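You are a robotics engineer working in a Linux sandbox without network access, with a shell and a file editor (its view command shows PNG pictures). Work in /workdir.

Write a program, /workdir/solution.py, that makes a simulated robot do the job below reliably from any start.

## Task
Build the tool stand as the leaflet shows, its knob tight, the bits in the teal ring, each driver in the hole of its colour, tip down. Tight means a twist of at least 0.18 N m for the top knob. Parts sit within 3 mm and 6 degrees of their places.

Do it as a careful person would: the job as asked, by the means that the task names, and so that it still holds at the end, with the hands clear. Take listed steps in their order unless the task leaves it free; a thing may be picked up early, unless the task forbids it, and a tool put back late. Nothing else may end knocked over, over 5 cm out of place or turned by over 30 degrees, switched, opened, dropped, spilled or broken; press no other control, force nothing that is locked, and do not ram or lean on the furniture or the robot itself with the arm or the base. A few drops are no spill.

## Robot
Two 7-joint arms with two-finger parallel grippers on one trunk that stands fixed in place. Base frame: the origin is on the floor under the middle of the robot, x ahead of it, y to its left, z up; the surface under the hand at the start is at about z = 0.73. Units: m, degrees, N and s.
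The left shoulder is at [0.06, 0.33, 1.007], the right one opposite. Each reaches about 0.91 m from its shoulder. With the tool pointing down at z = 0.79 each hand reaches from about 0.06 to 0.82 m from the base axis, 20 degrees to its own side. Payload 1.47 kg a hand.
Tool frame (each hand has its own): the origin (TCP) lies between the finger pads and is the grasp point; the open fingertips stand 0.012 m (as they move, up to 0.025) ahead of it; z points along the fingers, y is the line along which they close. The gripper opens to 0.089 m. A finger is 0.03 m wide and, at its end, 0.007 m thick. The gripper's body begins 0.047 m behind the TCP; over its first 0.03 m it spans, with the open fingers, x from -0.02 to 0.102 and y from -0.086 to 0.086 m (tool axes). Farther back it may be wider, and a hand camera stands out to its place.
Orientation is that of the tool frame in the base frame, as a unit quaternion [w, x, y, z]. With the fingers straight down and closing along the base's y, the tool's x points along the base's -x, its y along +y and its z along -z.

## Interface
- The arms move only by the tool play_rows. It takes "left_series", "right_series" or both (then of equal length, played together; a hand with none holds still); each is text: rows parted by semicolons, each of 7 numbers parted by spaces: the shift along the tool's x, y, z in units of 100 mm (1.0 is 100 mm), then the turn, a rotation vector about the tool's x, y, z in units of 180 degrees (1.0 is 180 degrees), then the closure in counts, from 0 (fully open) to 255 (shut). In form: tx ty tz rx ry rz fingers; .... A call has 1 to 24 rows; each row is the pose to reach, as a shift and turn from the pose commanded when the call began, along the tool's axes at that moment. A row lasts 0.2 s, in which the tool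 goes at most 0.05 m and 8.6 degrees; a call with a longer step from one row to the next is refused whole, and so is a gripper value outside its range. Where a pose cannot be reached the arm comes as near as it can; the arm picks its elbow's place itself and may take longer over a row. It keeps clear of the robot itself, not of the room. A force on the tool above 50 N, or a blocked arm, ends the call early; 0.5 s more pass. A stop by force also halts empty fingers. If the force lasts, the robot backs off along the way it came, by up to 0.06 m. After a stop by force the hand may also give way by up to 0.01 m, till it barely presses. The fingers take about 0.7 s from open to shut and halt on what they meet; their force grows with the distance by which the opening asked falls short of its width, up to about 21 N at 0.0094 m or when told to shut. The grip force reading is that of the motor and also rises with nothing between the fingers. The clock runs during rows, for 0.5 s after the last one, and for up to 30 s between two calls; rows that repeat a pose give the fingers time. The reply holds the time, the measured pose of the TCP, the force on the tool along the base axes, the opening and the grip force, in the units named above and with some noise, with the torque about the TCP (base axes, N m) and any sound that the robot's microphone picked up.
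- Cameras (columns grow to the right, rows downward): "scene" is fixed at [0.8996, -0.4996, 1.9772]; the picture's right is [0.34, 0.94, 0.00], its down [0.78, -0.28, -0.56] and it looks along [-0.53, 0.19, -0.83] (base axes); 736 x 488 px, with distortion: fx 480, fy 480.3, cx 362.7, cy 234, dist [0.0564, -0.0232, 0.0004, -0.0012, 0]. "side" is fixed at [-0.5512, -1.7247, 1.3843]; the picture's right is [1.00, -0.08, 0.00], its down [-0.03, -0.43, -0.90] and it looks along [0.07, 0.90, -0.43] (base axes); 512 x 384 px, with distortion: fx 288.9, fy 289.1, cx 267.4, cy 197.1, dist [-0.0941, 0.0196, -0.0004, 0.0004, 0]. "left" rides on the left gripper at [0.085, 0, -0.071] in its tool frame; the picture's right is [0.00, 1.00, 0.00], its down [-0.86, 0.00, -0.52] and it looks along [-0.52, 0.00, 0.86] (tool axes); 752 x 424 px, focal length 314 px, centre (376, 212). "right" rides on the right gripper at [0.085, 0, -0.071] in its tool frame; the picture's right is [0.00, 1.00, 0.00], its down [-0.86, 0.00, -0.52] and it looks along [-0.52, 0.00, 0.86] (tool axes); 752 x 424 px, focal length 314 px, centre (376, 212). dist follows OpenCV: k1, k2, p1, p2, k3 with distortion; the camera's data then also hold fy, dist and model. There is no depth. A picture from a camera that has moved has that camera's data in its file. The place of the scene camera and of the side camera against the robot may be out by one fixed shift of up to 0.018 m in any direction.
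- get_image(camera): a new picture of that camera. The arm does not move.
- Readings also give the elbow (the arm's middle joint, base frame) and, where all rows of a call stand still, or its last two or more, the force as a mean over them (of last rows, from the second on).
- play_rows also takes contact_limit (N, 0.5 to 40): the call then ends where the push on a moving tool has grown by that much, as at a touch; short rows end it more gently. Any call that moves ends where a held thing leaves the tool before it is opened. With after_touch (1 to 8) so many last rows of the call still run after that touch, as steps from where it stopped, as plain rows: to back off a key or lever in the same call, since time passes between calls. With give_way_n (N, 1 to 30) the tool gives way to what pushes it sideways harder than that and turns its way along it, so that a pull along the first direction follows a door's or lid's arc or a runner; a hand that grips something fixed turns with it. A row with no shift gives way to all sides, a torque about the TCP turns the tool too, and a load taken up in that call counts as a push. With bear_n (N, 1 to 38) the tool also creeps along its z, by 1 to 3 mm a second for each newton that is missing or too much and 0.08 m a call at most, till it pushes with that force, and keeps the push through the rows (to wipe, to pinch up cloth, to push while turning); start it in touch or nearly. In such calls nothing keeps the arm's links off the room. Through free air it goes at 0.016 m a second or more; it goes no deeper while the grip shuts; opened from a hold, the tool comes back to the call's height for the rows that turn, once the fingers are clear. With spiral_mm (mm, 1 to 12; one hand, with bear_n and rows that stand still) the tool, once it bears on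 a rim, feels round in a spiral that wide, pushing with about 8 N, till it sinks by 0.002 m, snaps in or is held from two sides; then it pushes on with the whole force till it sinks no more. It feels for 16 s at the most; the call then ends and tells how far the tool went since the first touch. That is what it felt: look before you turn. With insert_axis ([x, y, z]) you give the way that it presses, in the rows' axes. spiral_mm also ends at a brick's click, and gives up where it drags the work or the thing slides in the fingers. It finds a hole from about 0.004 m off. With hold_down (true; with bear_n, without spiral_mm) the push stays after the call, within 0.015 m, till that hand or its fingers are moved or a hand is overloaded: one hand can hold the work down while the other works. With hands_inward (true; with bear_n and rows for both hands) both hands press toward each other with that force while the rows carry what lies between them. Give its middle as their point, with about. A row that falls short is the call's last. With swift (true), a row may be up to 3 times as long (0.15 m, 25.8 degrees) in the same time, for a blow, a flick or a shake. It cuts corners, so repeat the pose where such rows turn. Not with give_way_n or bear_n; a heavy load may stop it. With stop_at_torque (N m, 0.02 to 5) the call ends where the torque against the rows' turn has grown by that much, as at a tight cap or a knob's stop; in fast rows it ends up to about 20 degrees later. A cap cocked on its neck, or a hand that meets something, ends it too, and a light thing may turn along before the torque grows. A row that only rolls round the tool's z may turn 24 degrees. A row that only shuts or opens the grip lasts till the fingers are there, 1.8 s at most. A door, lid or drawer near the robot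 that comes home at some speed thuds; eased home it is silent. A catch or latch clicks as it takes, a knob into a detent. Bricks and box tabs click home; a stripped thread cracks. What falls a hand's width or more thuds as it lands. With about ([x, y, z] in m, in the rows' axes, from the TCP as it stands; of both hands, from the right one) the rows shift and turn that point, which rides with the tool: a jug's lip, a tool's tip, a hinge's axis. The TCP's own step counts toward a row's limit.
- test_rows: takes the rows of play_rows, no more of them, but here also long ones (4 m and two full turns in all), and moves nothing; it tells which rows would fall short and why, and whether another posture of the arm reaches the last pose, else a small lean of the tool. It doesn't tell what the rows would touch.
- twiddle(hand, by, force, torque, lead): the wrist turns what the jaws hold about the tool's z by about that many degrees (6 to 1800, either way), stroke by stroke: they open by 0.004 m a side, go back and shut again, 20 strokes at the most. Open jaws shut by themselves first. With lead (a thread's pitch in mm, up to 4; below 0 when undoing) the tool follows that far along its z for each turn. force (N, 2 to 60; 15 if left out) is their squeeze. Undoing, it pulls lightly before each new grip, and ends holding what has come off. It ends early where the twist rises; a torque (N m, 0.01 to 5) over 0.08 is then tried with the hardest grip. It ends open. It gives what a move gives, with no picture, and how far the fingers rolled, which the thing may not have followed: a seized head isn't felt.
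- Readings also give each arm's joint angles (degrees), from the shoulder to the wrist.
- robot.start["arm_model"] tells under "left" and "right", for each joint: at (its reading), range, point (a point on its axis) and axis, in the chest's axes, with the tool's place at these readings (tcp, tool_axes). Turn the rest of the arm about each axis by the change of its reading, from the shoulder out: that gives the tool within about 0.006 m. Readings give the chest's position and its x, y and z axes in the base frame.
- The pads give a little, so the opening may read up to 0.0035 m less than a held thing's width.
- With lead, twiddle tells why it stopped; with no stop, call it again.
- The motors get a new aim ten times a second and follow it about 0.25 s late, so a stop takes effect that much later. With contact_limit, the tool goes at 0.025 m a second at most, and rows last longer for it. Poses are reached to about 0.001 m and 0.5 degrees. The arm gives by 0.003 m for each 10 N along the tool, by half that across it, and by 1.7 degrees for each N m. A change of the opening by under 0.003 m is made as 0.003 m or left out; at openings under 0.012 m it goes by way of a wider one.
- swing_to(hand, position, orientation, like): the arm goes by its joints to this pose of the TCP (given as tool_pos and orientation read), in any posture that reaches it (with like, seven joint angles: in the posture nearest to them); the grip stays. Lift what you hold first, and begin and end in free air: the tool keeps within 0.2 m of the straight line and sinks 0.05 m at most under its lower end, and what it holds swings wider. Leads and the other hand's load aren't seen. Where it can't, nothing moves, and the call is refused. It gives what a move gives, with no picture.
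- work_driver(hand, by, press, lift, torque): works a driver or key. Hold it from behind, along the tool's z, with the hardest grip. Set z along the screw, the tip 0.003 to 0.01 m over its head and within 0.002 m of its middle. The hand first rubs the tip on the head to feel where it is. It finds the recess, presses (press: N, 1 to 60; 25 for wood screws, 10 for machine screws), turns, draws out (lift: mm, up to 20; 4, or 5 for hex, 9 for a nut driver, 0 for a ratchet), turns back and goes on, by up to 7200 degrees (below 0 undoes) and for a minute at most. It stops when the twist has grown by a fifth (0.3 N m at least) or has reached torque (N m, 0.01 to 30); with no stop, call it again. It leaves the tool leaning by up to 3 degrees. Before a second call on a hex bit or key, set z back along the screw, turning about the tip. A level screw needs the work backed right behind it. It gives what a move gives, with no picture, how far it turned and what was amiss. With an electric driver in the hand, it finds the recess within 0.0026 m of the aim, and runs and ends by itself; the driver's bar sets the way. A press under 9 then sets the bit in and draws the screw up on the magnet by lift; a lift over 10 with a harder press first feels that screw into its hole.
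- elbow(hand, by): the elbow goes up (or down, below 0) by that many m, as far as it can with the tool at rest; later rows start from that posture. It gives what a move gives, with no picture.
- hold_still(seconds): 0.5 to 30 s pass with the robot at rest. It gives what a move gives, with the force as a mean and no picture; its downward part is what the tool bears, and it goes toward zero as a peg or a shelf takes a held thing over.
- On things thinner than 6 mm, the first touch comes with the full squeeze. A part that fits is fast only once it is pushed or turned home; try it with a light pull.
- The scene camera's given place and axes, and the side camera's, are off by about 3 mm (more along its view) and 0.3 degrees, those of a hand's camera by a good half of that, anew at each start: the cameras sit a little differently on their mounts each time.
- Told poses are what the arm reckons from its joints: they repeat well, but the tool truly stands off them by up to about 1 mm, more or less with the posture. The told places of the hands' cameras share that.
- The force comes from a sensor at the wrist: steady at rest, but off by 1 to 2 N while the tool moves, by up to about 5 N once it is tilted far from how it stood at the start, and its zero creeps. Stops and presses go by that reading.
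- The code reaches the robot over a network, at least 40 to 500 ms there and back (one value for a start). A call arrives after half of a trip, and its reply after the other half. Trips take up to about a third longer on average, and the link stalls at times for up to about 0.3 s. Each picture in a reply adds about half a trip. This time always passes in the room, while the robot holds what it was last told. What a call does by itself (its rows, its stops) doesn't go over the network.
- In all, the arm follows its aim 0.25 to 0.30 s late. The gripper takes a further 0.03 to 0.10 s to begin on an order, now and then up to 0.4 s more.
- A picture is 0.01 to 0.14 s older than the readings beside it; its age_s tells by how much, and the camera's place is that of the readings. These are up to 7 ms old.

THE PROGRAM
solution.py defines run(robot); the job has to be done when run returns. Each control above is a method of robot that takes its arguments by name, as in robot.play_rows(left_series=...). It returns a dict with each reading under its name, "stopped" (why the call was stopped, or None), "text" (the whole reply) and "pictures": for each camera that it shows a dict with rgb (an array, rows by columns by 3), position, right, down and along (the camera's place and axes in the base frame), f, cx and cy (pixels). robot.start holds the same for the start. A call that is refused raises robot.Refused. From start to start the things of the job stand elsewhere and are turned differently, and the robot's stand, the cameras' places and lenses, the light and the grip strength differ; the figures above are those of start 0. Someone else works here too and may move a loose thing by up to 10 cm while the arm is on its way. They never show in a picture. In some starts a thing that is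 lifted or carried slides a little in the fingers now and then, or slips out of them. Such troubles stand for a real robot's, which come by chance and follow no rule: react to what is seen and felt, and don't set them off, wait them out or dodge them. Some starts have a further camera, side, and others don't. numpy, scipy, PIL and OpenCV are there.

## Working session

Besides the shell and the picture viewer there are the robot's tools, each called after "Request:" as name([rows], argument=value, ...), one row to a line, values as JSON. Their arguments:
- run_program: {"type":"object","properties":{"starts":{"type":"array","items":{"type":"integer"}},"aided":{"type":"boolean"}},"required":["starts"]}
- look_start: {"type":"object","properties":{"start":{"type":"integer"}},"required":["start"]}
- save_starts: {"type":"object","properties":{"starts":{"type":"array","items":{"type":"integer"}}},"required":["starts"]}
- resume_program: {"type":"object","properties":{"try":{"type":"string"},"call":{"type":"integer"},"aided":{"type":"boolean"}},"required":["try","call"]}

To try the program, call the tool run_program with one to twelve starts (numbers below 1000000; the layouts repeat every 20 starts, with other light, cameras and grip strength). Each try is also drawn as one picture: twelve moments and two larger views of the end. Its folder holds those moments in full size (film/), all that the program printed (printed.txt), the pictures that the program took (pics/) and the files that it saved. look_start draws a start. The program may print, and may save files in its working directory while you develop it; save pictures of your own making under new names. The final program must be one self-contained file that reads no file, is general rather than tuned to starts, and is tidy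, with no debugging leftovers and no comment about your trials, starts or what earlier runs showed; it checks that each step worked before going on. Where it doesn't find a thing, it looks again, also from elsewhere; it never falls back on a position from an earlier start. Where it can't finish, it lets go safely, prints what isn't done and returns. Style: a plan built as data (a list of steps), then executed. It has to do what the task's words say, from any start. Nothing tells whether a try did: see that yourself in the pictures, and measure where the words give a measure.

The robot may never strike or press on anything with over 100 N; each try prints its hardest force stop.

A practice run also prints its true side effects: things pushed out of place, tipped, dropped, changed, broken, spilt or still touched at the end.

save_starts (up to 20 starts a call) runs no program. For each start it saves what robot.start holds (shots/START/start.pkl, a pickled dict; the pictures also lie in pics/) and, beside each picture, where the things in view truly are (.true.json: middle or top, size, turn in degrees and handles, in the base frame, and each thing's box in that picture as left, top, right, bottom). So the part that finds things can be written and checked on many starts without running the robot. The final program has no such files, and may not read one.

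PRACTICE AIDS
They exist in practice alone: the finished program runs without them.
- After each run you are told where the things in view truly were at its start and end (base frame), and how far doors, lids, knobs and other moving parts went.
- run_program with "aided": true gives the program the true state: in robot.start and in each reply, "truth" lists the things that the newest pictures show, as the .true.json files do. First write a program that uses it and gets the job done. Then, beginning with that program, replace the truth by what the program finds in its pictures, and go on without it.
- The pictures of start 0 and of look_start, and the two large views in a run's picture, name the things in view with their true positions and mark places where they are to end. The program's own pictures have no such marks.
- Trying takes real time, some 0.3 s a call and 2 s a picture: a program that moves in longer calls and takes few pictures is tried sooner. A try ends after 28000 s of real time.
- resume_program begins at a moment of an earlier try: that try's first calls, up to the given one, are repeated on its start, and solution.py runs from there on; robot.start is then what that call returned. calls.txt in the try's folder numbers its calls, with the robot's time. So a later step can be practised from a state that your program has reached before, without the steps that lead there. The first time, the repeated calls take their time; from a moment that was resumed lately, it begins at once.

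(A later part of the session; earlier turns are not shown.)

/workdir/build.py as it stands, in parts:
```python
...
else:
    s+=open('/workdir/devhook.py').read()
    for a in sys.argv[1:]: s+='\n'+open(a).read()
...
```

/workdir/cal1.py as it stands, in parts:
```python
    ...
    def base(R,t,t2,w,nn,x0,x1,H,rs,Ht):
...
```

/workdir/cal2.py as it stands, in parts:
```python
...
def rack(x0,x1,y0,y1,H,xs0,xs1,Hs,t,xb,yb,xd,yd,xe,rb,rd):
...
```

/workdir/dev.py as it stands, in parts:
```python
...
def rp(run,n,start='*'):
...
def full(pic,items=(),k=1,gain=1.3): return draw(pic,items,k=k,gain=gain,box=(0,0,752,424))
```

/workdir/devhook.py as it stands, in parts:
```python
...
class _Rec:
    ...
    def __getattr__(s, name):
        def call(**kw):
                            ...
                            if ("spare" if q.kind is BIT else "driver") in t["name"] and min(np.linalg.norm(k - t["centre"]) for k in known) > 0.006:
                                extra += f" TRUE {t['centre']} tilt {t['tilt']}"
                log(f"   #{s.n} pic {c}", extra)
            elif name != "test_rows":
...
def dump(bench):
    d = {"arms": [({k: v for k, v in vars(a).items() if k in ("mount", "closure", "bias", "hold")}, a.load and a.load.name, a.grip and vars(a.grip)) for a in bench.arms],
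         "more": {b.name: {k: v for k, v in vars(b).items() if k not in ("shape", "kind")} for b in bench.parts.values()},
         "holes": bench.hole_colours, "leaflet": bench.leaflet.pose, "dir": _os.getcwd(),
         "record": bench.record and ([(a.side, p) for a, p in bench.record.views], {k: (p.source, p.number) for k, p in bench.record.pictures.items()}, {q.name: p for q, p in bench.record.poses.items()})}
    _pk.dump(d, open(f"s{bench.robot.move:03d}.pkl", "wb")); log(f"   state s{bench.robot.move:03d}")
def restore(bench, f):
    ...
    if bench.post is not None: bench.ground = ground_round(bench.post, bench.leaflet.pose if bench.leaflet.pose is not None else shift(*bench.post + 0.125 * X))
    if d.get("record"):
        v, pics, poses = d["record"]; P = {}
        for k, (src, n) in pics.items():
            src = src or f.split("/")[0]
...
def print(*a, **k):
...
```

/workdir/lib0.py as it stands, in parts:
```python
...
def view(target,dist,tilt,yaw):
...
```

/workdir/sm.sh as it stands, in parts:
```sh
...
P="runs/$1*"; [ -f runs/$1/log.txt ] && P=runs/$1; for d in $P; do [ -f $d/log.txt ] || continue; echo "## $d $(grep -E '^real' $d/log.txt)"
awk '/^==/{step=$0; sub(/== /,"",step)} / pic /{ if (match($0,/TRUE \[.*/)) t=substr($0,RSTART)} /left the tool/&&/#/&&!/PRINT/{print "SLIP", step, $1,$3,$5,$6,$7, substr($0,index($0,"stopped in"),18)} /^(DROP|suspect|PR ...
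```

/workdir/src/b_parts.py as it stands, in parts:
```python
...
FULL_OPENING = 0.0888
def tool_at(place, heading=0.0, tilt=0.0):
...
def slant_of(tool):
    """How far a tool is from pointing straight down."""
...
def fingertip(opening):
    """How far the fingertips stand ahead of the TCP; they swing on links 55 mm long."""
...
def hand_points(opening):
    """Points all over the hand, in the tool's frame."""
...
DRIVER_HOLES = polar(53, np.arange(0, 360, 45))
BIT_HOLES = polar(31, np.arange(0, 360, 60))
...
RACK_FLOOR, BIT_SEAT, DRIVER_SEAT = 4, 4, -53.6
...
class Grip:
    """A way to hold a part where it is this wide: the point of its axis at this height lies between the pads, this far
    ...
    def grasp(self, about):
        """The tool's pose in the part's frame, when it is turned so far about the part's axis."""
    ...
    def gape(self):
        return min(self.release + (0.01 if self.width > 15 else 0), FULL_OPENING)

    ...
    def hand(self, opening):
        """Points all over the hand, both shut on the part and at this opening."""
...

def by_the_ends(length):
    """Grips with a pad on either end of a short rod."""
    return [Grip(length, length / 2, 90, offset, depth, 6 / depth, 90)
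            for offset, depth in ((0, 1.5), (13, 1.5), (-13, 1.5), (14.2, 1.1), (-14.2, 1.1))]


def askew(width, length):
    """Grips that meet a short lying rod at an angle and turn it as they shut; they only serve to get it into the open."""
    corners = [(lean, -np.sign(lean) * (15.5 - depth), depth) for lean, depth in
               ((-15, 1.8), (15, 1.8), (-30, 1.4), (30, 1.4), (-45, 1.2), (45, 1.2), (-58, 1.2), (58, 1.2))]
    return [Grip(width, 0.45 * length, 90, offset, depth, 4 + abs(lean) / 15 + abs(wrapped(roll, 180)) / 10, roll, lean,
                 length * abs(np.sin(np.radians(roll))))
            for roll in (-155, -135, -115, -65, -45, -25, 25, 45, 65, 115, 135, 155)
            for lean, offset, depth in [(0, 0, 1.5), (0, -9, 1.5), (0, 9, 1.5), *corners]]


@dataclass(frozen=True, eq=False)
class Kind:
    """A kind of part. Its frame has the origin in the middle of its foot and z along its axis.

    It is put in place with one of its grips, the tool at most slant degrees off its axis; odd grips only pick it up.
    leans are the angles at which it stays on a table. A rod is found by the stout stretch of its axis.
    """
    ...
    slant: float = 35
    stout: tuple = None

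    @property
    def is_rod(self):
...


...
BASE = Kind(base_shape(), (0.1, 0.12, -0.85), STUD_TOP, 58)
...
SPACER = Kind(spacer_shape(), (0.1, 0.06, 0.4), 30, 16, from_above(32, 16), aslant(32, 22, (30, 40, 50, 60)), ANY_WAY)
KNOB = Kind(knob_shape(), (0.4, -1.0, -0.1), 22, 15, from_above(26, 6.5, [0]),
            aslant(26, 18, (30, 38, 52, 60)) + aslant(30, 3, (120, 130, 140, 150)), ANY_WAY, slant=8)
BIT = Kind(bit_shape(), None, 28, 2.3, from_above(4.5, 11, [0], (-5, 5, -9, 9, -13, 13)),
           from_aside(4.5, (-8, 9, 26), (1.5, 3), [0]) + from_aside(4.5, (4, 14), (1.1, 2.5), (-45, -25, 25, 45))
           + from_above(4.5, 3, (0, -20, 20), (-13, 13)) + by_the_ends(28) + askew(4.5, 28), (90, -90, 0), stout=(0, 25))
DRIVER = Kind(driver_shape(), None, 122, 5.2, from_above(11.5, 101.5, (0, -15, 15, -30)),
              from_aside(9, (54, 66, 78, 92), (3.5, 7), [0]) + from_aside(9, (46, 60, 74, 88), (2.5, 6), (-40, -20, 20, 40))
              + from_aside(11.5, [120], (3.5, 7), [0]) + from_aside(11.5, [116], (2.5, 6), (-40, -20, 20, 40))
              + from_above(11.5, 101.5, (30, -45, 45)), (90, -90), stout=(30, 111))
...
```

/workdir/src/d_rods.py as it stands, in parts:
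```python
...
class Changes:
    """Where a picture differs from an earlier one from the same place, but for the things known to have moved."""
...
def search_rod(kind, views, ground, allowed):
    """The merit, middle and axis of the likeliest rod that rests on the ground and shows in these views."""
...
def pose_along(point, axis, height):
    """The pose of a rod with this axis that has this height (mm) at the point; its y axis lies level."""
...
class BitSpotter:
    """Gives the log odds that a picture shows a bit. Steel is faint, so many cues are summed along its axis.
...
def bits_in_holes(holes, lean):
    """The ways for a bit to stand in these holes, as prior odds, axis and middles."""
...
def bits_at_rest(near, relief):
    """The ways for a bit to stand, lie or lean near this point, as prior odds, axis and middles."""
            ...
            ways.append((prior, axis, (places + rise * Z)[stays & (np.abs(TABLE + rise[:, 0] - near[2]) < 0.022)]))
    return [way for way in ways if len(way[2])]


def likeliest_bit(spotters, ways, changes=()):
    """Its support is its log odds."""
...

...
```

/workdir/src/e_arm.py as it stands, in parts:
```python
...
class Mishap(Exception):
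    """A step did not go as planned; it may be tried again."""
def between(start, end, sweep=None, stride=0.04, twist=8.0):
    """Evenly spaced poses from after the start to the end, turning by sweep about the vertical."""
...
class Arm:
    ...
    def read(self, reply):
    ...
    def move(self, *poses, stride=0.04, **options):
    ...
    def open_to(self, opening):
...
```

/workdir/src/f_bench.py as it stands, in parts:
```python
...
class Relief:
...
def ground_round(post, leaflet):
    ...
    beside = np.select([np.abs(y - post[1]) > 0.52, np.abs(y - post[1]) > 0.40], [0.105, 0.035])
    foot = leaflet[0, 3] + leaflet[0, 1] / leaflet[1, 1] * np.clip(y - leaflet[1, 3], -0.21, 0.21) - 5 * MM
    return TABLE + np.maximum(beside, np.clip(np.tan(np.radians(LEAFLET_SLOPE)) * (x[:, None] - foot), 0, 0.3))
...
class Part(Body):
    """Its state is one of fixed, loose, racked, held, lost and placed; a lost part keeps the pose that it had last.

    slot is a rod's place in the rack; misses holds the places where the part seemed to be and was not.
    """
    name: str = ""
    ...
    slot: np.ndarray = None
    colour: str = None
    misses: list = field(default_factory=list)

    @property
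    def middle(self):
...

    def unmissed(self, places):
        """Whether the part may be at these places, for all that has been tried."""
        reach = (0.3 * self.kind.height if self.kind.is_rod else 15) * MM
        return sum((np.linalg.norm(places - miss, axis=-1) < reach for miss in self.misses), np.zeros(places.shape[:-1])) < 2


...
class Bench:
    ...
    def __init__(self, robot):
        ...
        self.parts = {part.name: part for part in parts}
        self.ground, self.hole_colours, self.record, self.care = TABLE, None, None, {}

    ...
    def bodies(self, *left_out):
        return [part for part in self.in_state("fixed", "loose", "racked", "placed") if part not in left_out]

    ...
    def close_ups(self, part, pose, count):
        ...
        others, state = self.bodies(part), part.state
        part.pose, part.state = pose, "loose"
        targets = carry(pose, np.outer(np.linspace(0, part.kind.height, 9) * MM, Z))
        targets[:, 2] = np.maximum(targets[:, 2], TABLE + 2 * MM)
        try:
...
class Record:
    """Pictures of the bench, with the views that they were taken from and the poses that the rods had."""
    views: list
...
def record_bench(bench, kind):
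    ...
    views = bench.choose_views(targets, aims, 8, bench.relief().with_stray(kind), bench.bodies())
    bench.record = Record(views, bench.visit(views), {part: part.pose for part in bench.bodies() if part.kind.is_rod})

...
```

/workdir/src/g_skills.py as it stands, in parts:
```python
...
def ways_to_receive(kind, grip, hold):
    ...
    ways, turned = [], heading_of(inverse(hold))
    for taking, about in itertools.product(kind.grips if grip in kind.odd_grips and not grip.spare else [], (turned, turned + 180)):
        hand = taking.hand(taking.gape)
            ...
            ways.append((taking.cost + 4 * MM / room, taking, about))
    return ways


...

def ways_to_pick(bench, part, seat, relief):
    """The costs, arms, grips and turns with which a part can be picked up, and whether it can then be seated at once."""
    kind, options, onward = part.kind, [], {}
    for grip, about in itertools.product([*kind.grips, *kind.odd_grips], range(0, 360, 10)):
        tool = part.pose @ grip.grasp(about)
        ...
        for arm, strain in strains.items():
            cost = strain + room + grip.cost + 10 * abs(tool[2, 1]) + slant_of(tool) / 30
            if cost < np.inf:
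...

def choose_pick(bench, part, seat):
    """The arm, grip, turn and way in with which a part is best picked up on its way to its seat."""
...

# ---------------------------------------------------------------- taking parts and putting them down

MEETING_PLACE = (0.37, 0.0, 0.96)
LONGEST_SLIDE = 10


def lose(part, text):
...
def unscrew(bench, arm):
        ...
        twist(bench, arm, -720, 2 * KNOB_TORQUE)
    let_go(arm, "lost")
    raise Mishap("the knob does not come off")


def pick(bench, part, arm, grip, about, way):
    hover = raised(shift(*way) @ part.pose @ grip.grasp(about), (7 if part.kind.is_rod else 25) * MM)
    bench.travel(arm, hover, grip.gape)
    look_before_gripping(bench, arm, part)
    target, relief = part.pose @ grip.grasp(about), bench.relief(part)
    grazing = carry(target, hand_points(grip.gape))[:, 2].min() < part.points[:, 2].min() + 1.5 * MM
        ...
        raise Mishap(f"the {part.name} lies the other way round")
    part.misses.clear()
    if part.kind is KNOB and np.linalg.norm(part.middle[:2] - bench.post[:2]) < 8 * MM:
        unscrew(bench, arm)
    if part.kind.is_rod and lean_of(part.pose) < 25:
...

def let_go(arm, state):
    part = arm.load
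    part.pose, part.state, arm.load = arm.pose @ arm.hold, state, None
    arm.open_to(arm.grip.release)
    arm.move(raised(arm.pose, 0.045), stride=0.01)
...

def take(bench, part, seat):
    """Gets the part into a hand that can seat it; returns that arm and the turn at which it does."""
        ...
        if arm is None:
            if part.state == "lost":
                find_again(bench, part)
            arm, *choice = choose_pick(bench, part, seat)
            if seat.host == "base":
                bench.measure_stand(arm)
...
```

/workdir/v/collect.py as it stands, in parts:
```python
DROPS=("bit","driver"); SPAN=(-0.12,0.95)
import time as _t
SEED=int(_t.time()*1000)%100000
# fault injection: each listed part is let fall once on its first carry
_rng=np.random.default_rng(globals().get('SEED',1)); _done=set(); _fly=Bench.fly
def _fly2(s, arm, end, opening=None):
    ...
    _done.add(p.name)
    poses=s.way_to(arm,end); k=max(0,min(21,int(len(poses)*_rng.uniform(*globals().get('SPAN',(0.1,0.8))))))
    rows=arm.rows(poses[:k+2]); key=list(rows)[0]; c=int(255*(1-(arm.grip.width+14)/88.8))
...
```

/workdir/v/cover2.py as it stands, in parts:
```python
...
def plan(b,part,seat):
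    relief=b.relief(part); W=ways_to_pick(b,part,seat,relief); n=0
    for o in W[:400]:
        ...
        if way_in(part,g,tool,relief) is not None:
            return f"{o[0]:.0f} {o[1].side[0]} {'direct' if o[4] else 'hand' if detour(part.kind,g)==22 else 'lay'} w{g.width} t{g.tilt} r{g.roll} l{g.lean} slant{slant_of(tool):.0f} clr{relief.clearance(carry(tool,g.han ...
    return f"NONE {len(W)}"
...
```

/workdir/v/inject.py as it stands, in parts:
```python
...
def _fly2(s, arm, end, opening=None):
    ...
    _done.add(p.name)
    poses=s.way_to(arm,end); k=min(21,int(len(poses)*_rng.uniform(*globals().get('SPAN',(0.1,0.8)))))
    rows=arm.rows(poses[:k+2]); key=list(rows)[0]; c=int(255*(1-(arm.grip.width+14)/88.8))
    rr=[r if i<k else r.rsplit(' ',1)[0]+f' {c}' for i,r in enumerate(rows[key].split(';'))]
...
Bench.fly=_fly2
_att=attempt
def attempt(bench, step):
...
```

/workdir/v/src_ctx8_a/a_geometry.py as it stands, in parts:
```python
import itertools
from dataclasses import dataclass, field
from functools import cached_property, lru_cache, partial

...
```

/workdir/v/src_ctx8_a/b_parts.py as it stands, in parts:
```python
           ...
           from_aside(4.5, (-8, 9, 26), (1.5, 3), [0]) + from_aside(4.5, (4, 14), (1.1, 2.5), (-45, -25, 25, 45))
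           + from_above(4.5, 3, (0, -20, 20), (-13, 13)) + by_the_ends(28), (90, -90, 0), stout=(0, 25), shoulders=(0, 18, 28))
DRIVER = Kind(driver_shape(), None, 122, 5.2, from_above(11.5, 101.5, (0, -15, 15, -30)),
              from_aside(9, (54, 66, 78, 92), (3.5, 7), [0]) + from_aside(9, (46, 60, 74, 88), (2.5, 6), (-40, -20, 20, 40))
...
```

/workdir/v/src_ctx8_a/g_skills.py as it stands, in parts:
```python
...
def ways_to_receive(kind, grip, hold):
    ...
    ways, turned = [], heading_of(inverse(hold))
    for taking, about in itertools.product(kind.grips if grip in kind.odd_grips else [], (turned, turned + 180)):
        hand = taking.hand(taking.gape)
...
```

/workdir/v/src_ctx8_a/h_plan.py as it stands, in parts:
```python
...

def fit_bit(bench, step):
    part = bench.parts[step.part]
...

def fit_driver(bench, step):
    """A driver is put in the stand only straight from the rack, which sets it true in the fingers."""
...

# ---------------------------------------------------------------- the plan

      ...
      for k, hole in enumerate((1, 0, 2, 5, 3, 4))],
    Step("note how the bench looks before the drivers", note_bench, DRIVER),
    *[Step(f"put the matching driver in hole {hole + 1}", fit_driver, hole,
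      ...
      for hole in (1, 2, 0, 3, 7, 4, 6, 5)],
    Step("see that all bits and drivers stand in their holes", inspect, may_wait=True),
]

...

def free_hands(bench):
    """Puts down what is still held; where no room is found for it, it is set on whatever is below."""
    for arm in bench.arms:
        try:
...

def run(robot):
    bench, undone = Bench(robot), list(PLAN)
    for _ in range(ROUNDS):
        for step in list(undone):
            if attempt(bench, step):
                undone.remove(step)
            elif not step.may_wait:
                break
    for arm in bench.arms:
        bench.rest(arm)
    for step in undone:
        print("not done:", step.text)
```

```bash
cd /workdir && cat > v/cover3.py <<'E'
exec(open('/workdir/v/cover2.py').read().split("if __name__=='__main__':\n  for id_")[0])
rng=np.random.default_rng(0)
for id_,b,part,p,a in cases():
    for q in b.parts.values():
        if q.kind is BIT and q is not part and q.state=='loose': q.state='gone'
    come_to_rest(part,pose_along(np.array(p),a,14),Relief(b.bodies(part),below=p[2]+.008)); relief=b.relief(part); res=[]
    ya=np.degrees(np.arctan2(a[1],a[0]))
    for h,heading,tilt in itertools.product((3,9,14,24),range(0,360,15),range(-60,61,10)):
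        P=carry(part.pose,(0,0,h*MM)); phi=abs(wrapped(heading-ya,180))
        for off in ([-14,0,14] if tilt==0 else [-14.2,14.2]):
            gape=0.0125+0.024*np.sin(np.radians(phi)); gape=round(gape,3)
            tool=tool_at(P,heading,tilt)@shift(-off*MM,0,1.3*MM-fingertip(.0045))
            pts=carry(tool,np.r_[hand_points(gape),hand_points(.0045)])
            if pts[:,2].min()<P[2]-2.6*MM: continue
            c=relief.clearance(pts)
            if c>0: res.append((round(c/MM,1),h,heading,tilt,off,round(phi),[round(min(99,x.strain(tool))) for x in b.arms]))
    print(id_,len(res),'reach',sum(min(r[-1])<99 for r in res)); 
    for r in sorted([r for r in res if min(r[-1])<99],reverse=True)[:3]+sorted(res,reverse=True)[:1]: print('   ',r)
E
python3 v/cover3.py
```

```text
29/221 0 reach 0
30/519 2 reach 2
    (np.float64(1.0), 24, 330, 60, -14.2, 62, [99, 0])
    (np.float64(0.9), 3, 240, 60, -14.2, 28, [1, 1])
    (np.float64(1.0), 24, 330, 60, -14.2, 62, [99, 0])
34/338 0 reach 0
38/231 0 reach 0
39/191 14 reach 13
    (np.float64(4.4), 24, 240, 0, -14, 63, [1, 0])
    (np.float64(3.3), 24, 225, 0, -14, 48, [1, 1])
    (np.float64(3.2), 24, 60, 60, -14.2, 63, [0, 99])
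    (np.float64(4.4), 24, 240, 0, -14, 63, [1, 0])
26_11 2 reach 2
    (np.float64(2.9), 24, 75, 0, -14, 75, [0, 1])
    (np.float64(1.4), 14, 75, 0, -14, 75, [0, 1])
    (np.float64(2.9), 24, 75, 0, -14, 75, [0, 1])
26_7 20 reach 20
    (np.float64(8.2), 3, 90, 0, 14, 70, [2, 1])
    (np.float64(6.1), 9, 90, 0, 14, 70, [3, 1])
    (np.float64(6.1), 9, 90, -10, 14.2, 70, [99, 1])
    (np.float64(8.2), 3, 90, 0, 14, 70, [2, 1])
```

```bash
cd /workdir && cat > v/cover4.py <<'E'
exec(open('/workdir/v/cover2.py').read().split("if __name__=='__main__':\n  for id_")[0])
for id_,b,part,p,a in cases():
    for q in b.parts.values():
        if q.kind is BIT and q is not part and q.state=='loose': q.state='gone'
    come_to_rest(part,pose_along(np.array(p),a,14),Relief(b.bodies(part),below=p[2]+.008))
    if id_=='38/231':
        c=[c for c in samples() if c['id']==id_][0]; print(c['leaflet'][:3,3]-b.post,yaw_of(c['leaflet']),part.middle,b.relief().ground[b.relief().cells(part.middle)]); continue
    way=(0,.11,0) if part.middle[1]<b.post[1] else (-.11,0,0)
    for q in [b.base]+b.in_state('placed'): q.pose=shift(*way)@q.pose
    seat=[s for s in PLAN if s.part==part.name][0].seat
    print(id_,plan(b,part,seat))
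E
python3 v/cover4.py
```

```text
29/221 NONE 0
30/519 23 l hand w4.5 t-90 r0 l0 slant0 clr24.0 #1/1148
34/338 34 l hand w4.5 t90 r0 l0 slant0 clr2.3 #1/146
[ 0.17 -0.08  0.  ] -10.020352148807996 [ 0.6  -0.08  0.73] 0.73
39/191 34 r hand w4.5 t-90 r0 l0 slant0 clr2.3 #1/178
26_11 34 r hand w4.5 t-90 r0 l0 slant0 clr2.3 #1/115
26_7 NONE 0
```

```bash
cd /workdir && python3 - <<'E'
s=open('src/b_parts.py').read()
old=s[s.index('def by_the_ends(length)'):s.index('@dataclass(frozen=True, eq=False)\nclass Kind')]
new='''def by_the_ends(length):
    """Grips with a pad on either end of a short rod."""
    return [Grip(length, length / 2, 90, offset, depth, 6 / depth, 90, spare=4)
            for offset, depth in ((0, 1.5), (13, 1.5), (-13, 1.5), (14.2, 1.1), (-14.2, 1.1))]


def askew(width, length):
    """Grips that meet a short lying rod at an angle and may turn it as they shut."""
    pinches = [(0, offset, 1.5) for offset in (0, -7, 7, -10, 10, -12.5, 12.5, -14, 14)]
    pinches += [(side * lean, -side * 14.1, 1.4) for lean in (12, 25, 40, 55) for side in (-1, 1)]
    return [Grip(width, length / 2, 90, offset, depth, abs(lean) / 15 + (offset / 6) ** 2 + spare / 8, roll, lean, spare)
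            for roll in range(-168, 180, 12) for spare in [round(length * abs(np.sin(np.radians(roll))))] if spare
            for lean, offset, depth in pinches]


'''
s=s.replace(old,new)
s=s.replace('''    It is put in place with one of its grips, the tool at most slant degrees off its axis; odd grips only pick it up.
''','''    It is put in place with one of its grips, the tool at most slant degrees off its axis; odd grips only pick it up,
    and crude grips only get it out of a tight spot.
''')
s=s.replace("    stout: tuple = None\n","    stout: tuple = None\n    crude_grips: list = ()\n")
s=s.replace("+ by_the_ends(28) + askew(4.5, 28), (90, -90, 0), stout=(0, 25))","+ by_the_ends(28), (90, -90, 0), stout=(0, 25),\n           crude_grips=askew(4.5, 28))")
s=s.replace("return min(self.release + (0.01 if self.width > 15 else 0), FULL_OPENING)","return min(self.release + (0 if self.width < 15 or self.spare else 0.01), FULL_OPENING)")
open('src/b_parts.py','w').write(s)

s=open('src/g_skills.py').read()
s=s.replace("kind.grips if grip in kind.odd_grips and not grip.spare else []","kind.grips if grip in kind.odd_grips else []")
s=s.replace("def ways_to_pick(bench, part, seat, relief):","def ways_to_pick(bench, part, seat, relief, grips):")
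s=s.replace("itertools.product([*kind.grips, *kind.odd_grips], range(0, 360, 10))","itertools.product(grips, range(0, 360, 10))")
s=s.replace("cost = strain + room + grip.cost + 10 * abs(tool[2, 1]) + slant_of(tool) / 30","cost = strain + room + grip.cost + 10 * abs(tool[2, 1]) + slant_of(tool) / 30 + 8 * part.tried.count(grip)")
old=s[s.index("def choose_pick("):s.index("# ---------------------------------------------------------------- taking parts")]
new='''def choose_pick(bench, part, seat, grips):
    """The arm, grip, turn and way in with which a part is best picked up on its way to its seat, or None."""
    kind, relief, tried = part.kind, bench.relief(part), []
    for cost, arm, grip, about, direct in ways_to_pick(bench, part, seat, relief, grips):
        tool = part.pose @ grip.grasp(about)
        if len(tried) > 30 or any((direct, arm) == other[:2] and np.linalg.norm(step_between(tool, other[2])[3:]) < 0.4 for other in tried):
            continue
        way = way_in(part, grip, tool, relief)
        log("option", round(cost, 1), direct, arm.side, about, grip, None if way is None else way / MM)
        if way is not None:
            tried.append((direct, arm, tool))
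            bench.make_way(arm)
            lead = bench.way_to(arm, shift(*way) @ tool, grip.gape) + [tool]
            if arm.can_follow(lead) and not (
                    direct and choose_turn(bench, arm, kind, grip, hold_of(kind, grip, about), seat, relief, lead) is None):
                return arm, grip, about, way
    return None


'''
s=s.replace(old,new)
open('src/g_skills.py','w').write(s)
s=open('src/f_bench.py').read()
s=s.replace("-0.21, 0.21) - 5 * MM","-0.21, 0.21) - 3 * MM")
s=s.replace("    misses: list = field(default_factory=list)\n","    misses: list = field(default_factory=list)\n    tried: list = field(default_factory=list)\n")
open('src/f_bench.py','w').write(s)
s=open('v/cover2.py').read()
s=s.replace("W=ways_to_pick(b,part,seat,relief); n=0","W=ways_to_pick(b,part,seat,relief,[*part.kind.grips,*part.kind.odd_grips]) or ways_to_pick(b,part,seat,relief,part.kind.crude_grips); n=0").replace("l{g.lean}","l{g.lean} o{g.offset}")
open('v/cover2.py','w').write(s)
E
python3 v/cover2.py & python3 v/cover4.py > v/e0.txt; wait; cat v/e0.txt
```

```text
29/221 [  -5. -126.    1.] r126 ang74 66 r lay w4.5 t90 r96 l0 o14 slant0 clr1.1 #1/2 16s
30/519 [ 17. -50.  28.] r53 ang77 NONE 0 19s
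34/338 [ 16. -65.   2.] r67 ang79 NONE 0 14s
38/231 [165. -91.   2.] r189 ang62 NONE 0 12s
39/191 [38. 71.  2.] r81 ang65 NONE 0 13s
26_11 [ 19. -83.   2.] r85 ang47 66 l lay w4.5 t90 r72 l0 o-14 slant0 clr0.8 #1/2 11s
26_7 [ -22. -124.    2.] r126 ang80 57 r lay w4.5 t90 r60 l0 o14 slant0 clr1.7 #1/6 13s
29/221 55 r lay w4.5 t90 r-84 l0 o-14 slant0 clr1.9 #1/6
30/519 23 l hand w4.5 t-90 r0 l0 o0.0 slant0 clr24.0 #1/257
34/338 34 l hand w4.5 t90 r0 l0 o0.0 slant0 clr2.3 #1/47
[ 0.17 -0.08  0.  ] -10.020352148807996 [ 0.6  -0.08  0.73] 0.73
39/191 34 r hand w4.5 t-90 r0 l0 o0.0 slant0 clr2.3 #1/61
26_11 34 r hand w4.5 t-90 r0 l0 o0.0 slant0 clr2.3 #1/30
26_7 56 r lay w4.5 t90 r-120 l0 o-14 slant0 clr1.7 #1/14
```

```bash
cd /workdir && python3 - <<'E'
s=open('src/d_rods.py').read()
s=s[:s.index("def likeliest_bit(")]+'''def odds_of_change(kind, pose, changes):
    """What it adds to a rod's log odds that the bench has, or has not, changed at this pose."""
    stout = carry(pose, [np.mean(kind.stout) * MM * Z])
    return 3 * (sum(view.merit(kind, stout, pose[None, :3, 2])[0] for view in changes) - 1) if changes else 0


def likeliest_bit(spotters, ways, changes=()):
    """The best of these ways for a bit to be; the support of the result is its log odds."""
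    fits = [Fit(None, -np.inf)]
    for prior, axis, middles in ways:
        if len(middles):
            odds = prior + sum(spotter.odds(axis, middles) for spotter in spotters)
            pose = pose_along(middles[odds.argmax()], axis, BIT.height / 2)
            fits.append(Fit(pose, odds.max() + odds_of_change(BIT, pose, changes)))
    return max(fits, key=lambda found: found.support)


def likeliest_driver(guesses, pictures, others, changes=(), slides=(0, -8, 8, -16, 16)):
    """The best fit of a driver from these poses, each also slid along its axis; its support is given as log odds."""
    fits = []
    for guess, slide in itertools.product(guesses, slides):
        body = Body(DRIVER.shape, guess @ shift(z=slide * MM))
        found = fit_about(body.pose @ shift(z=np.mean(DRIVER.stout) * MM), [body], pictures, (2, 2, 4, 3, 3, 0.01), others)
        pose = found.pose @ body.pose
        fits.append(Fit(pose, 40 * (found.support - 0.52) + odds_of_change(DRIVER, pose, changes)))
    return max(fits, key=lambda found: found.support)
'''
s=s.replace("    return [way for way in ways if len(way[2])]\n","    return ways\n")
open('src/d_rods.py','w').write(s)

s=open('src/f_bench.py').read()
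s=s.replace('''    """Its state is one of fixed, loose, racked, held, lost and placed; a lost part keeps the pose that it had last.

    slot is a rod's place in the rack; misses holds the places where the part seemed to be and was not.
''','''    """Its state is one of fixed, loose, stuck, racked, held, lost and placed; a lost part keeps the pose that it had last.

    slot is a rod's place in the rack; misses holds the places where the part seemed to be and was not, and tried the
    grips that failed on it.
''')
s=s.replace("    colour: str = None\n","    colour: str = None\n    may_lean: bool = False\n")
s=s.replace('self.in_state("fixed", "loose", "racked", "placed")','self.in_state("fixed", "loose", "stuck", "racked", "placed")')
s=s.replace("self.ground, self.hole_colours, self.record, self.care = TABLE, None, None, {}","self.ground, self.hole_colours, self.stand_place = TABLE, None, None\n        self.records, self.care = {}, {}")
s=s.replace('''    def unmissed(self, places):
        """Whether the part may be at these places, for all that has been tried."""
        reach = (0.3 * self.kind.height if self.kind.is_rod else 15) * MM
        return sum((np.linalg.norm(places - miss, axis=-1) < reach for miss in self.misses), np.zeros(places.shape[:-1])) < 2
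''','''    def unmissed(self, places, also=()):
        """Whether the part may be at these places: it was not missed there twice, and they are none of these others."""
        reach, misses = (0.3 * self.kind.height if self.kind.is_rod else 15) * MM, [*self.misses, *also, *also]
        return sum((np.linalg.norm(places - miss, axis=-1) < reach for miss in misses), np.zeros(places.shape[:-1])) < 2

    def is_at(self, pose, slack=2.5):
        """Whether the part is within this many mm of a pose, and leans no more than it can in its seat."""
        lean = 22 if self.kind is BIT else 5
        return np.linalg.norm(self.middle - carry(pose, self.kind.height / 2 * MM * Z)) < slack * MM and lean_of(self.pose) < lean
''')
s=s.replace('''    part.pose, part.state = pose, "loose"
    lean = lean_of(pose)
''','''    if part.kind is SPACER and lean_of(pose) > 90:
        pose = pose @ shift(z=SPACER.height * MM) @ turn(Y, 180)
    part.pose, part.state = pose, "loose"
    lean = lean_of(pose)
''')
s=s[:s.index("    bench.record = Record(")]+'''    bench.records[kind] = Record(views, bench.visit(views), {part: part.pose for part in bench.bodies()})


def changes_for(bench, part):
    record = bench.records[part.kind]
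    pictures = bench.visit(record.views)
    moved = [Body(thing.shape, pose) for thing, before in record.poses.items()
             if thing.state == "lost" or distance_between(before, thing.pose) > 5 * MM
             for pose in [before] + [thing.pose] * (thing.state != "lost")]
    log("CHANGES", part.name, {k: picture.number for k, picture in pictures.items()}, {k: picture.number for k, picture in record.pictures.items()})
    return [Changes(picture, record.pictures[k], bench.bodies(), moved, part) for k, picture in pictures.items() if k in record.pictures]


def empty_holes(bench, kind):
    """The poses of a bit or driver in those holes of the rack and the stand that have none."""
    host, places, height = ("teal ring", BIT_HOLES, BIT_SEAT) if kind is BIT else ("colour disc", DRIVER_HOLES, DRIVER_SEAT)
    holes = [bench.parts[host].pose @ shift(*np.array([*place, height]) * MM) for place in places]
    holes += [bench.rack.pose @ part.slot for part in bench.parts.values() if part.kind is kind]
    return [hole for hole in holes if all(distance_between(hole, part.pose) > 5 * MM for part in bench.bodies())]


def look_closer(bench, part, suspect, changes=()):
    """Looks from close by for a rod near this pose; returns the likeliest, with its log odds."""
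    kind, others, stout = part.kind, bench.bodies(), np.mean(part.kind.stout) * MM * Z
    middle, pictures = carry(suspect, stout), bench.close_ups(part, suspect, 4 if kind is BIT else 3)
    log("CLOSER", part.name, [picture.number for picture in pictures], middle.round(4).tolist(), suspect[:3, 2].round(3).tolist())
    holes = [hole for hole in empty_holes(bench, kind) if np.linalg.norm(carry(hole, stout) - middle) < 0.025]
    if not pictures:
        return Fit(None, -np.inf)
    if kind is DRIVER:
        return likeliest_driver([*holes, suspect, suspect @ shift(*2 * stout) @ turn(Y, 180)], pictures, others, changes)
    ways = bits_in_holes(holes, 20) + bits_at_rest(middle, Relief(others, below=middle[2] + 8 * MM))
    ways = [(prior, axis, middles[part.unmissed(middles)]) for prior, axis, middles in ways]
    return likeliest_bit([BitSpotter(picture, others) for picture in pictures], ways, changes)


def sightings(bench, part):
    """Looks for a bit or driver where it may have stayed, then by what has changed on the bench, and in its slot."""
    def allowed(points):
        return part.unmissed(points, seen) & np.all(np.abs(points[..., :2] - bench.post[:2] + (0.08, 0)) < (0.28, 0.5), -1)

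    relief, holes, seen = Relief(bench.bodies()), empty_holes(bench, part.kind), []
    below = [hole for hole in holes if np.linalg.norm((hole - part.pose)[:2, 3]) < 12 * MM]
    for suspect in below[:1] or [part.pose] * int(relief.shortfall(part.points) > -8 * MM):
        yield look_closer(bench, part, suspect)
    changes, slots = changes_for(bench, part), [] if below else [bench.rack.pose @ part.slot]
    for _ in range(4):
        merit, middle, axis = search_rod(part.kind, changes, lambda points: relief.under(points, 2 * MM), allowed)
        log("suspect", round(merit, 2), None if middle is None else (middle / MM).round(), axis)
        if slots and (merit < 1.5 or seen):
            yield look_closer(bench, part, slots.pop())
        if merit > 0.3:
            seen.append(middle)
            yield look_closer(bench, part, pose_along(middle, axis, np.mean(part.kind.stout)), changes)


def find_fallen(bench, part):
    """Takes the first sure sighting of a bit or driver, or else the best that is not too poor to try."""
    best = Fit(None, -2)
    for found in sightings(bench, part):
        log("found", round(found.support, 1), None if found.pose is None else (carry(found.pose, part.kind.height / 2 * MM * Z) / MM, found.pose[:3, 2]))
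        if found.support > best.support and part.unmissed(carry(found.pose, part.kind.height / 2 * MM * Z)):
            best = found
        if best.support > 5:
            break
    if best.pose is None:
        part.misses.clear()
        raise Mishap(f"the {part.name} is nowhere to be seen")
    part.pose, part.state = best.pose, "loose"


def find_again(bench, part):
    """Finds a part that is lost or stuck. A rod that stands in the rack counts as racked, in whichever slot."""
    part.state = "lost"
    if not part.kind.is_rod:
        return find_moved(bench, part)
    find_fallen(bench, part)
    for other in bench.parts.values():
        if other.kind is part.kind and part.is_at(bench.rack.pose @ other.slot, 4.5):
            part.slot, other.slot, part.state, part.may_lean = other.slot, part.slot, "racked", part.kind is BIT
            return bench.fill_rack()
'''
s=s.replace('''    """Pictures of the bench, with the views that they were taken from and the poses that the rods had."""''','''    """Pictures of the bench, with the views that they were taken from and the poses that the things had."""''')
open('src/f_bench.py','w').write(s)

s=open('src/g_skills.py').read()
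s=s.replace('''def pick(bench, part, arm, grip, about, way):
''','''def true_up(bench, part, arm, about):
    """A bit that has fallen back into the rack may lean in its hole; two pinches at right angles set it upright."""
    relief, part.may_lean = bench.relief(part), False
    for quarter in (90, 0):
        tools = [part.pose @ grip.grasp(about + quarter + half) for grip in BIT.grips for half in (0, 180)]
        costs = [arm.strain(tool) + relief.crowding(carry(tool, hand_points(WIDE_PINCH)))
                 + np.linalg.norm((tool - part.pose)[:2, 3]) / (5 * MM) for tool in tools]
        tool = tools[np.argmin(costs)]
        if min(costs) < np.inf and arm.can_follow(bench.way_to(arm, tool, WIDE_PINCH)):
            bench.fly(arm, raised(tool, 0.025), WIDE_PINCH)
            if not arm.move(tool, stride=3 * MM, contact_limit=4):
                arm.open_to(0)
                arm.open_to(WIDE_PINCH)
            arm.move(raised(tool, 0.025), stride=0.01)


def pick(bench, part, arm, grip, about, way):
    if part.may_lean:
        true_up(bench, part, arm, about)
    part.tried.append(grip)
''')
s=s.replace("LONGEST_SLIDE = 10\n","LONGEST_SLIDE = 10\nWIDE_PINCH = 16 * MM\n")
s=s.replace('''    part.misses.clear()
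    if part.kind is KNOB''','''    part.misses.clear()
    part.tried.pop()
    if part.kind is KNOB''')
s=s.replace('''def take(bench, part, seat):''','''def move_stand(bench, place):
    """Carries the whole stand by its knob to a place on the mat, just clear of it."""
    def tools(about):
        tool = knob.pose @ grip.grasp(about)
        return tool, shift(*(place - bench.post) * (1, 1, 0)) @ tool

    def cost(arm, about):
        return sum(map(arm.strain, tools(about))) + abs(np.diff([arm.winding(tool) for tool in tools(about)])[0]) / 20 \\
            + relief.crowding(carry(tools(about)[0], grip.hand(grip.release)))

    knob, grip, stand = bench.parts["knob"], KNOB.grips[0], [bench.base] + bench.in_state("placed")
    relief = bench.relief(knob)
    arm, about = min(itertools.product(bench.arms, range(0, 360, 10)), key=lambda option: cost(*option))
    bench.measure_stand(arm)
    start, end = tools(about)
    if cost(arm, about) == np.inf or not arm.can_follow(bench.way_to(arm, start, grip.release) + between(start, end)):
        raise Mishap("the stand cannot be moved")
    bench.travel(arm, raised(start, 0.025), grip.release)
    if not arm.move(start, stride=3 * MM, contact_limit=5):
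        arm.open_to(0)
        if abs(arm.opening / MM - grip.width) < 4:
            arm.move(raised(start, 7 * MM), stride=2 * MM) or arm.move(raised(end, 7 * MM), stride=6 * MM)
            arm.move(raised(arm.pose, start[2, 3] - arm.pose[2, 3]), stride=2 * MM)
            for part in stand:
                part.pose = shift(*(arm.pose - start)[:2, 3]) @ part.pose
        arm.open_to(grip.release)
    arm.move(raised(arm.pose, 0.045), stride=0.01)
    bench.measure_stand(arm)
    log("stand moved", (bench.post - place) / MM, yaw_of(bench.base.pose))


def move_stand_from(bench, part):
    """Moves the stand away from a rod that has fallen too near it for the hand; tells whether it did."""
    toward, relief = part.middle - bench.post, bench.relief(bench.base, *bench.in_state("placed"))
    if bench.stand_place is not None or not 0.058 < np.linalg.norm(toward[:2]) < 0.16:
        return False
    foot = bench.post + np.c_[polar(BASE.radius * MM, np.arange(0, 360, 10)), np.full(36, 2 * MM)]
    ways = [way for way in np.c_[polar(0.11, np.arange(75, 286, 15)), np.zeros(15)] if way @ toward < 0
            and all(relief.shortfall(foot[(foot - bench.post) @ way > 0] + share * way, 0.01) < 0 for share in (0.25, 0.5, 0.75, 1))]
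    if ways:
        bench.stand_place = bench.post
        move_stand(bench, bench.post + min(ways, key=lambda way: way @ toward))
    return bool(ways)


def return_stand(bench):
    """Puts the stand back where it stood, if it was moved away."""
    if bench.stand_place is not None:
        move_stand(bench, bench.stand_place)
        if np.linalg.norm(bench.post - bench.stand_place) > 5 * MM:
            raise Mishap("the stand is not back in its place")
        bench.stand_place = None


def plan_pick(bench, part, seat):
    """How to pick a part up: in a proper grip, if need be with the stand out of the way, or else crudely."""
    kind = part.kind
    choice = choose_pick(bench, part, seat, [*kind.grips, *kind.odd_grips])
    if choice is None and kind.is_rod and move_stand_from(bench, part):
        choice = choose_pick(bench, part, seat, [*kind.grips, *kind.odd_grips])
    choice = choice or choose_pick(bench, part, seat, kind.crude_grips)
    if choice is None:
        part.state = "stuck"
        raise Mishap(f"there is no room to grip the {part.name}")
    return choice


def take(bench, part, seat):''')
s=s.replace('''            if part.state == "lost":
                find_again(bench, part)
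            arm, *choice = choose_pick(bench, part, seat)
''','''            if part.state == "lost":
                find_again(bench, part)
            arm, *choice = plan_pick(bench, part, seat)
''')
s=s.replace('''    let_go(arm, state)
    part.pose = seat.pose(bench)
    return arm
''','''    let_go(arm, state if gap < seat.slack else "lost")
    part.pose = seat.pose(bench)
    return arm
''')
open('src/g_skills.py','w').write(s)

s=open('src/h_plan.py').read()
s=s.replace('''    if part.state == "lost":
        find_again(bench, part)
        if distance_between(part.pose, seat.pose(bench)) < 2.5 * MM and lean_of(part.pose) < 5:
''','''    if part.state in ("lost", "stuck"):
        find_again(bench, part)
        if part.is_at(seat.pose(bench)):
''')
old=s[s.index("def fit_bit("):s.index("# ---------------------------------------------------------------- the plan")]
new='''def part_for(bench, step):
    """A step names its part, or else the hole whose colour the part has."""
    if step.part in bench.parts:
        return bench.parts[step.part]
    return next(part for part in bench.parts.values() if part.colour == bench.hole_colours[step.part])


def fit_rod(bench, step):
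    """A driver is put in the stand only straight from the rack, which sets it true in the fingers."""
    part = part_for(bench, step)
    if not is_in_place(bench, part, step.seat):
        if part.kind is DRIVER and part.state != "racked":
            insert(bench, part, Seat("rack", tuple(part.slot[:3, 3] / MM), 48, 20), "racked")
        insert(bench, part, step.seat, "placed")
        if not is_in_place(bench, part, step.seat):
            raise Mishap(f"the {part.name} did not go home")
    return_stand(bench)


def inspect(bench, step):
    """A rod that is not seen in its hole counts as lost, so that its step is done again."""
    rods = [part for part in bench.in_state("placed") if part.kind is step.part]
    tops = np.array([carry(rod.pose, 0.7 * rod.kind.height * MM * Z) + 5 * MM * way for rod in rods for way in (X, -X, Y, -Y)])
    views = bench.choose_views(tops, [tops.mean(0)], 4, bench.airspace(), bench.bodies()) if rods else []
    pictures = list(bench.visit(views).values())
    bench.track_stand(pictures)
    log("INSPECT", [picture.number for picture in pictures])
    for rod in rods:
        if rod.kind is BIT:
            found = likeliest_bit([BitSpotter(picture, bench.bodies(rod)) for picture in pictures], bits_in_holes([rod.pose], 4))
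        else:
            found = likeliest_driver([rod.pose], pictures, bench.bodies(rod), slides=(0, 5))
        log("   ", rod.name, round(found.support), ((carry(found.pose, rod.kind.height / 2 * MM * Z) - rod.middle) / MM).round(1).tolist())
        if found.support < 0 or not rod.is_at(found.pose):
            rod.state = "lost"


'''
s=s.replace(old,new).replace("fit_bit","fit_rod").replace("fit_driver","fit_rod")
s=s.replace('''    Step("note how the bench looks before the drivers"''','''    Step("see that the bits stand in the teal ring", inspect, BIT, may_wait=True),
    Step("note how the bench looks before the drivers"''')
s=s.replace('''    Step("see that all bits and drivers stand in their holes", inspect, may_wait=True),
''','''    Step("see that the drivers stand in their holes", inspect, DRIVER, may_wait=True),
''')
old=s[s.index("def run(robot):"):]
new='''def run(robot):
    def undone():
        return [step for step in PLAN if step not in done or step.seat and part_for(bench, step).state != "placed"]

    bench, done, failures = Bench(robot), set(), Counter()
    while undone():
        step = min(undone(), key=lambda step: failures[step] * step.may_wait)
        if failures[step] == ROUNDS:
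            break
        if attempt(bench, step):
            done.add(step)
        else:
            failures[step] += 1
    for arm in bench.arms:
        bench.rest(arm)
    for step in undone():
        print("not done:", step.text)
'''
s=s.replace(old,new)
open('src/h_plan.py','w').write(s)
s=open('src/a_geometry.py').read()
s=s.replace("import itertools\n","import itertools\nfrom collections import Counter\n")
open('src/a_geometry.py','w').write(s)
E
cat > v/ev3.py <<'E'
exec(open('/workdir/v/ds.py').read())
for st in sys.argv[1:]:
    st=int(st); L=[l for l in open(f'runs/026_start{st}/log.txt') if l.startswith('INSPECT')][0]; ns=eval(L[8:])
    pics=[rp(26,n,st)[0] for n in ns]; e=rp(26,ns[0],st)[1]; b=Bench(R)
    for q,(p,s) in e['world'].items(): b.parts[q].pose,b.parts[q].state=p,s
    b.track_stand(pics); out=[]; t0=time.time()
    for rod in b.in_state('placed'):
        if rod.kind is BIT:
            f=likeliest_bit([BitSpotter(p,b.bodies(rod)) for p in pics],bits_in_holes([rod.pose],4)); out.append(f"{f.support:.0f}")
        elif rod.kind is DRIVER:
            f=likeliest_driver([rod.pose],pics,b.bodies(rod),slides=(0,5)); d=(carry(f.pose,.061*Z)-rod.middle)/MM; out.append(f"{f.support:.0f}({np.hypot(*d[:2]):.1f},{d[2]:.1f})")
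    print(st,*out,'%.0fs'%(time.time()-t0))
E
python3 v/ev3.py 11 13 14 & python3 v/ev3.py 16 7 9 > v/e0.txt; wait; cat v/e0.txt
```

```text
11 10 0 2 5 10 11(0.6,-1.8) 11(0.2,0.2) 10(0.9,0.8) 9(0.7,0.7) 10(1.2,1.0) 11(1.0,0.2) 9(0.3,-0.3) 11(0.9,-0.5) 22s
13 5 11 2 4 11 1 7(1.2,-1.4) 6(0.7,-0.2) 6(0.6,0.8) 8(1.2,-1.6) 9(1.8,-0.3) 9(1.1,-1.2) 9(1.0,-1.4) 9(1.9,0.5) 34s
14 7 11 4 6 6 8 8(1.4,-2.2) 10(0.3,-0.8) 11(1.0,0.7) 10(1.2,-1.6) 10(0.3,-1.6) 11(0.7,0.3) 9(1.1,-1.4) 8(0.2,-1.8) 26s
16 5 10 3 6 7 1 7(2.0,-0.5) 4(1.0,-0.9) 2(0.7,-0.6) 8(0.7,-0.2) 6(1.1,-1.3) 8(1.1,-1.0) 5(1.2,-1.1) 4(0.4,-1.0) 56s
7 6 1 1 2 7 11(1.4,-0.8) 6(2.0,1.6) 9(1.0,0.1) 11(0.6,-1.1) 8(0.7,-1.0) 12(1.1,-1.0) 6(1.3,1.4) 8(1.2,1.2) 11s
9 6 6 5 6 6 10 9(0.4,0.0) 9(0.9,-0.1) 12(0.8,-1.2) 7(1.3,-0.3) 10(0.9,-1.6) 11(1.2,-1.3) 6(1.7,-1.4) 9(0.7,-0.8) 30s
```

```bash
cd /workdir && python3 - <<'E'
s=open('src/f_bench.py').read()
s=s.replace("def is_at(self, pose, slack=2.5):","def is_at(self, pose, slack=3):")
s=s.replace('''    part.pose, part.state = best.pose, "loose"
''','''    part.pose, part.state = best.pose, "loose"
    if part.kind is DRIVER and lean_of(part.pose) > 45:
        come_to_rest(part, best.pose, Relief(bench.bodies(part), below=part.points[:, 2].max()))
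''')
open('src/f_bench.py','w').write(s)
s=open('src/g_skills.py').read()
s=s.replace("arm.move(raised(arm.pose, start[2, 3] - arm.pose[2, 3]), stride=2 * MM)","arm.move(raised(arm.pose, start[2, 3] - arm.pose[2, 3]), stride=2 * MM, contact_limit=15)")
open('src/g_skills.py','w').write(s)
s=open('src/h_plan.py').read()
s=s.replace("if found.support < 0 or not rod.is_at(found.pose):","if found.support < -1 or not rod.is_at(found.pose):")
s=s.replace('''def free_hands(bench):
    """Puts down what is still held; where no room is found for it, it is set on whatever is below."""
''','''def tidy_up(bench):
    """Puts down what is still held, where no room is found for it on whatever is below, and puts the stand back."""
''').replace('''            let_go(arm, "lost")


def attempt''','''            let_go(arm, "lost")
    try:
        return_stand(bench)
    except Mishap as mishap:
        print(mishap)
        recover(bench)


def attempt''').replace("    free_hands(bench)\n","    tidy_up(bench)\n")
open('src/h_plan.py','w').write(s)
s=open('devhook.py').read()
s=s.replace('''"record": bench.record and ([(a.side, p) for a, p in bench.record.views], {k: (p.source, p.number) for k, p in bench.record.pictures.items()}, {q.name: p for q, p in bench.record.poses.items()})}''','''"stand_place": bench.stand_place, "records": {kind is BIT: ([(a.side, p) for a, p in r.views], {k: (p.source, p.number) for k, p in r.pictures.items()}, {q.name: p for q, p in r.poses.items()}) for kind, r in bench.records.items()}}''')
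s=s.replace('''    if d.get("record"):
        v, pics, poses = d["record"]; P = {}
''','''    bench.stand_place = d.get("stand_place")
    for isbit, (v, pics, poses) in d.get("records", {True: d["record"]} if d.get("record") else {}).items():
        P = {}
''').replace("bench.record = Record(","bench.records[BIT if isbit else DRIVER] = Record(")
s=s.replace('''vars(b).items() if k not in ("shape", "kind")}''','''vars(b).items() if k not in ("shape", "kind", "tried")}''')
s=s.replace('''extra += f" TRUE {t['centre']} tilt {t['tilt']}"
                log''','''extra += f" TRUE {t['centre']} tilt {t['tilt']} yaw {t['yaw']}"
                log''')
open('devhook.py','w').write(s)
s=open('v/inject.py').read()
s=s.replace("k=min(21,int(","k=max(0,min(21,int(").replace("(0.1,0.8))))\n","(0.1,0.8)))))\n")
s=s[:s.index("_att=attempt")]+'''ROUNDS=1
'''
open('v/inject.py','w').write(s)
open('v/x.py','w').write('''import time as _t
DROPS=("bit",); SPAN=(-0.1,0.9); RATE=0.7; SEED=int(_t.time()*1000)%100000
PLAN[:]=PLAN[:[s.part for s in PLAN].index(DRIVER)]
''')
E
python3 build.py v/x.py v/inject.py && sed -i 's|/^(DROP\|suspect\|PRINT\|spiral\|twist)/|/^(DROP\|suspect\|PRINT\|spiral\|stand moved\|meeting\|gripped 0.00[0-3])/|; s|s=s" "$3"/"$4|s=s" "$3|' sm.sh && cat sm.sh | head -c 900
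```

```text
Traceback (most recent call last):
  File "/workdir/build.py", line 8, in <module>
    open('/workdir/solution.py','w').write(s); compile(s,'solution.py','exec')
                                               ~~~~~~~^^^^^^^^^^^^^^^^^^^^^^^^
  File "solution.py", line 2604
    poses=s.way_to(arm,end); k=max(0,min(21,int(len(poses)*_rng.uniform(*globals().get('SPAN',(0.1,0.8)))))
                                  ^
SyntaxError: '(' was never closed
```

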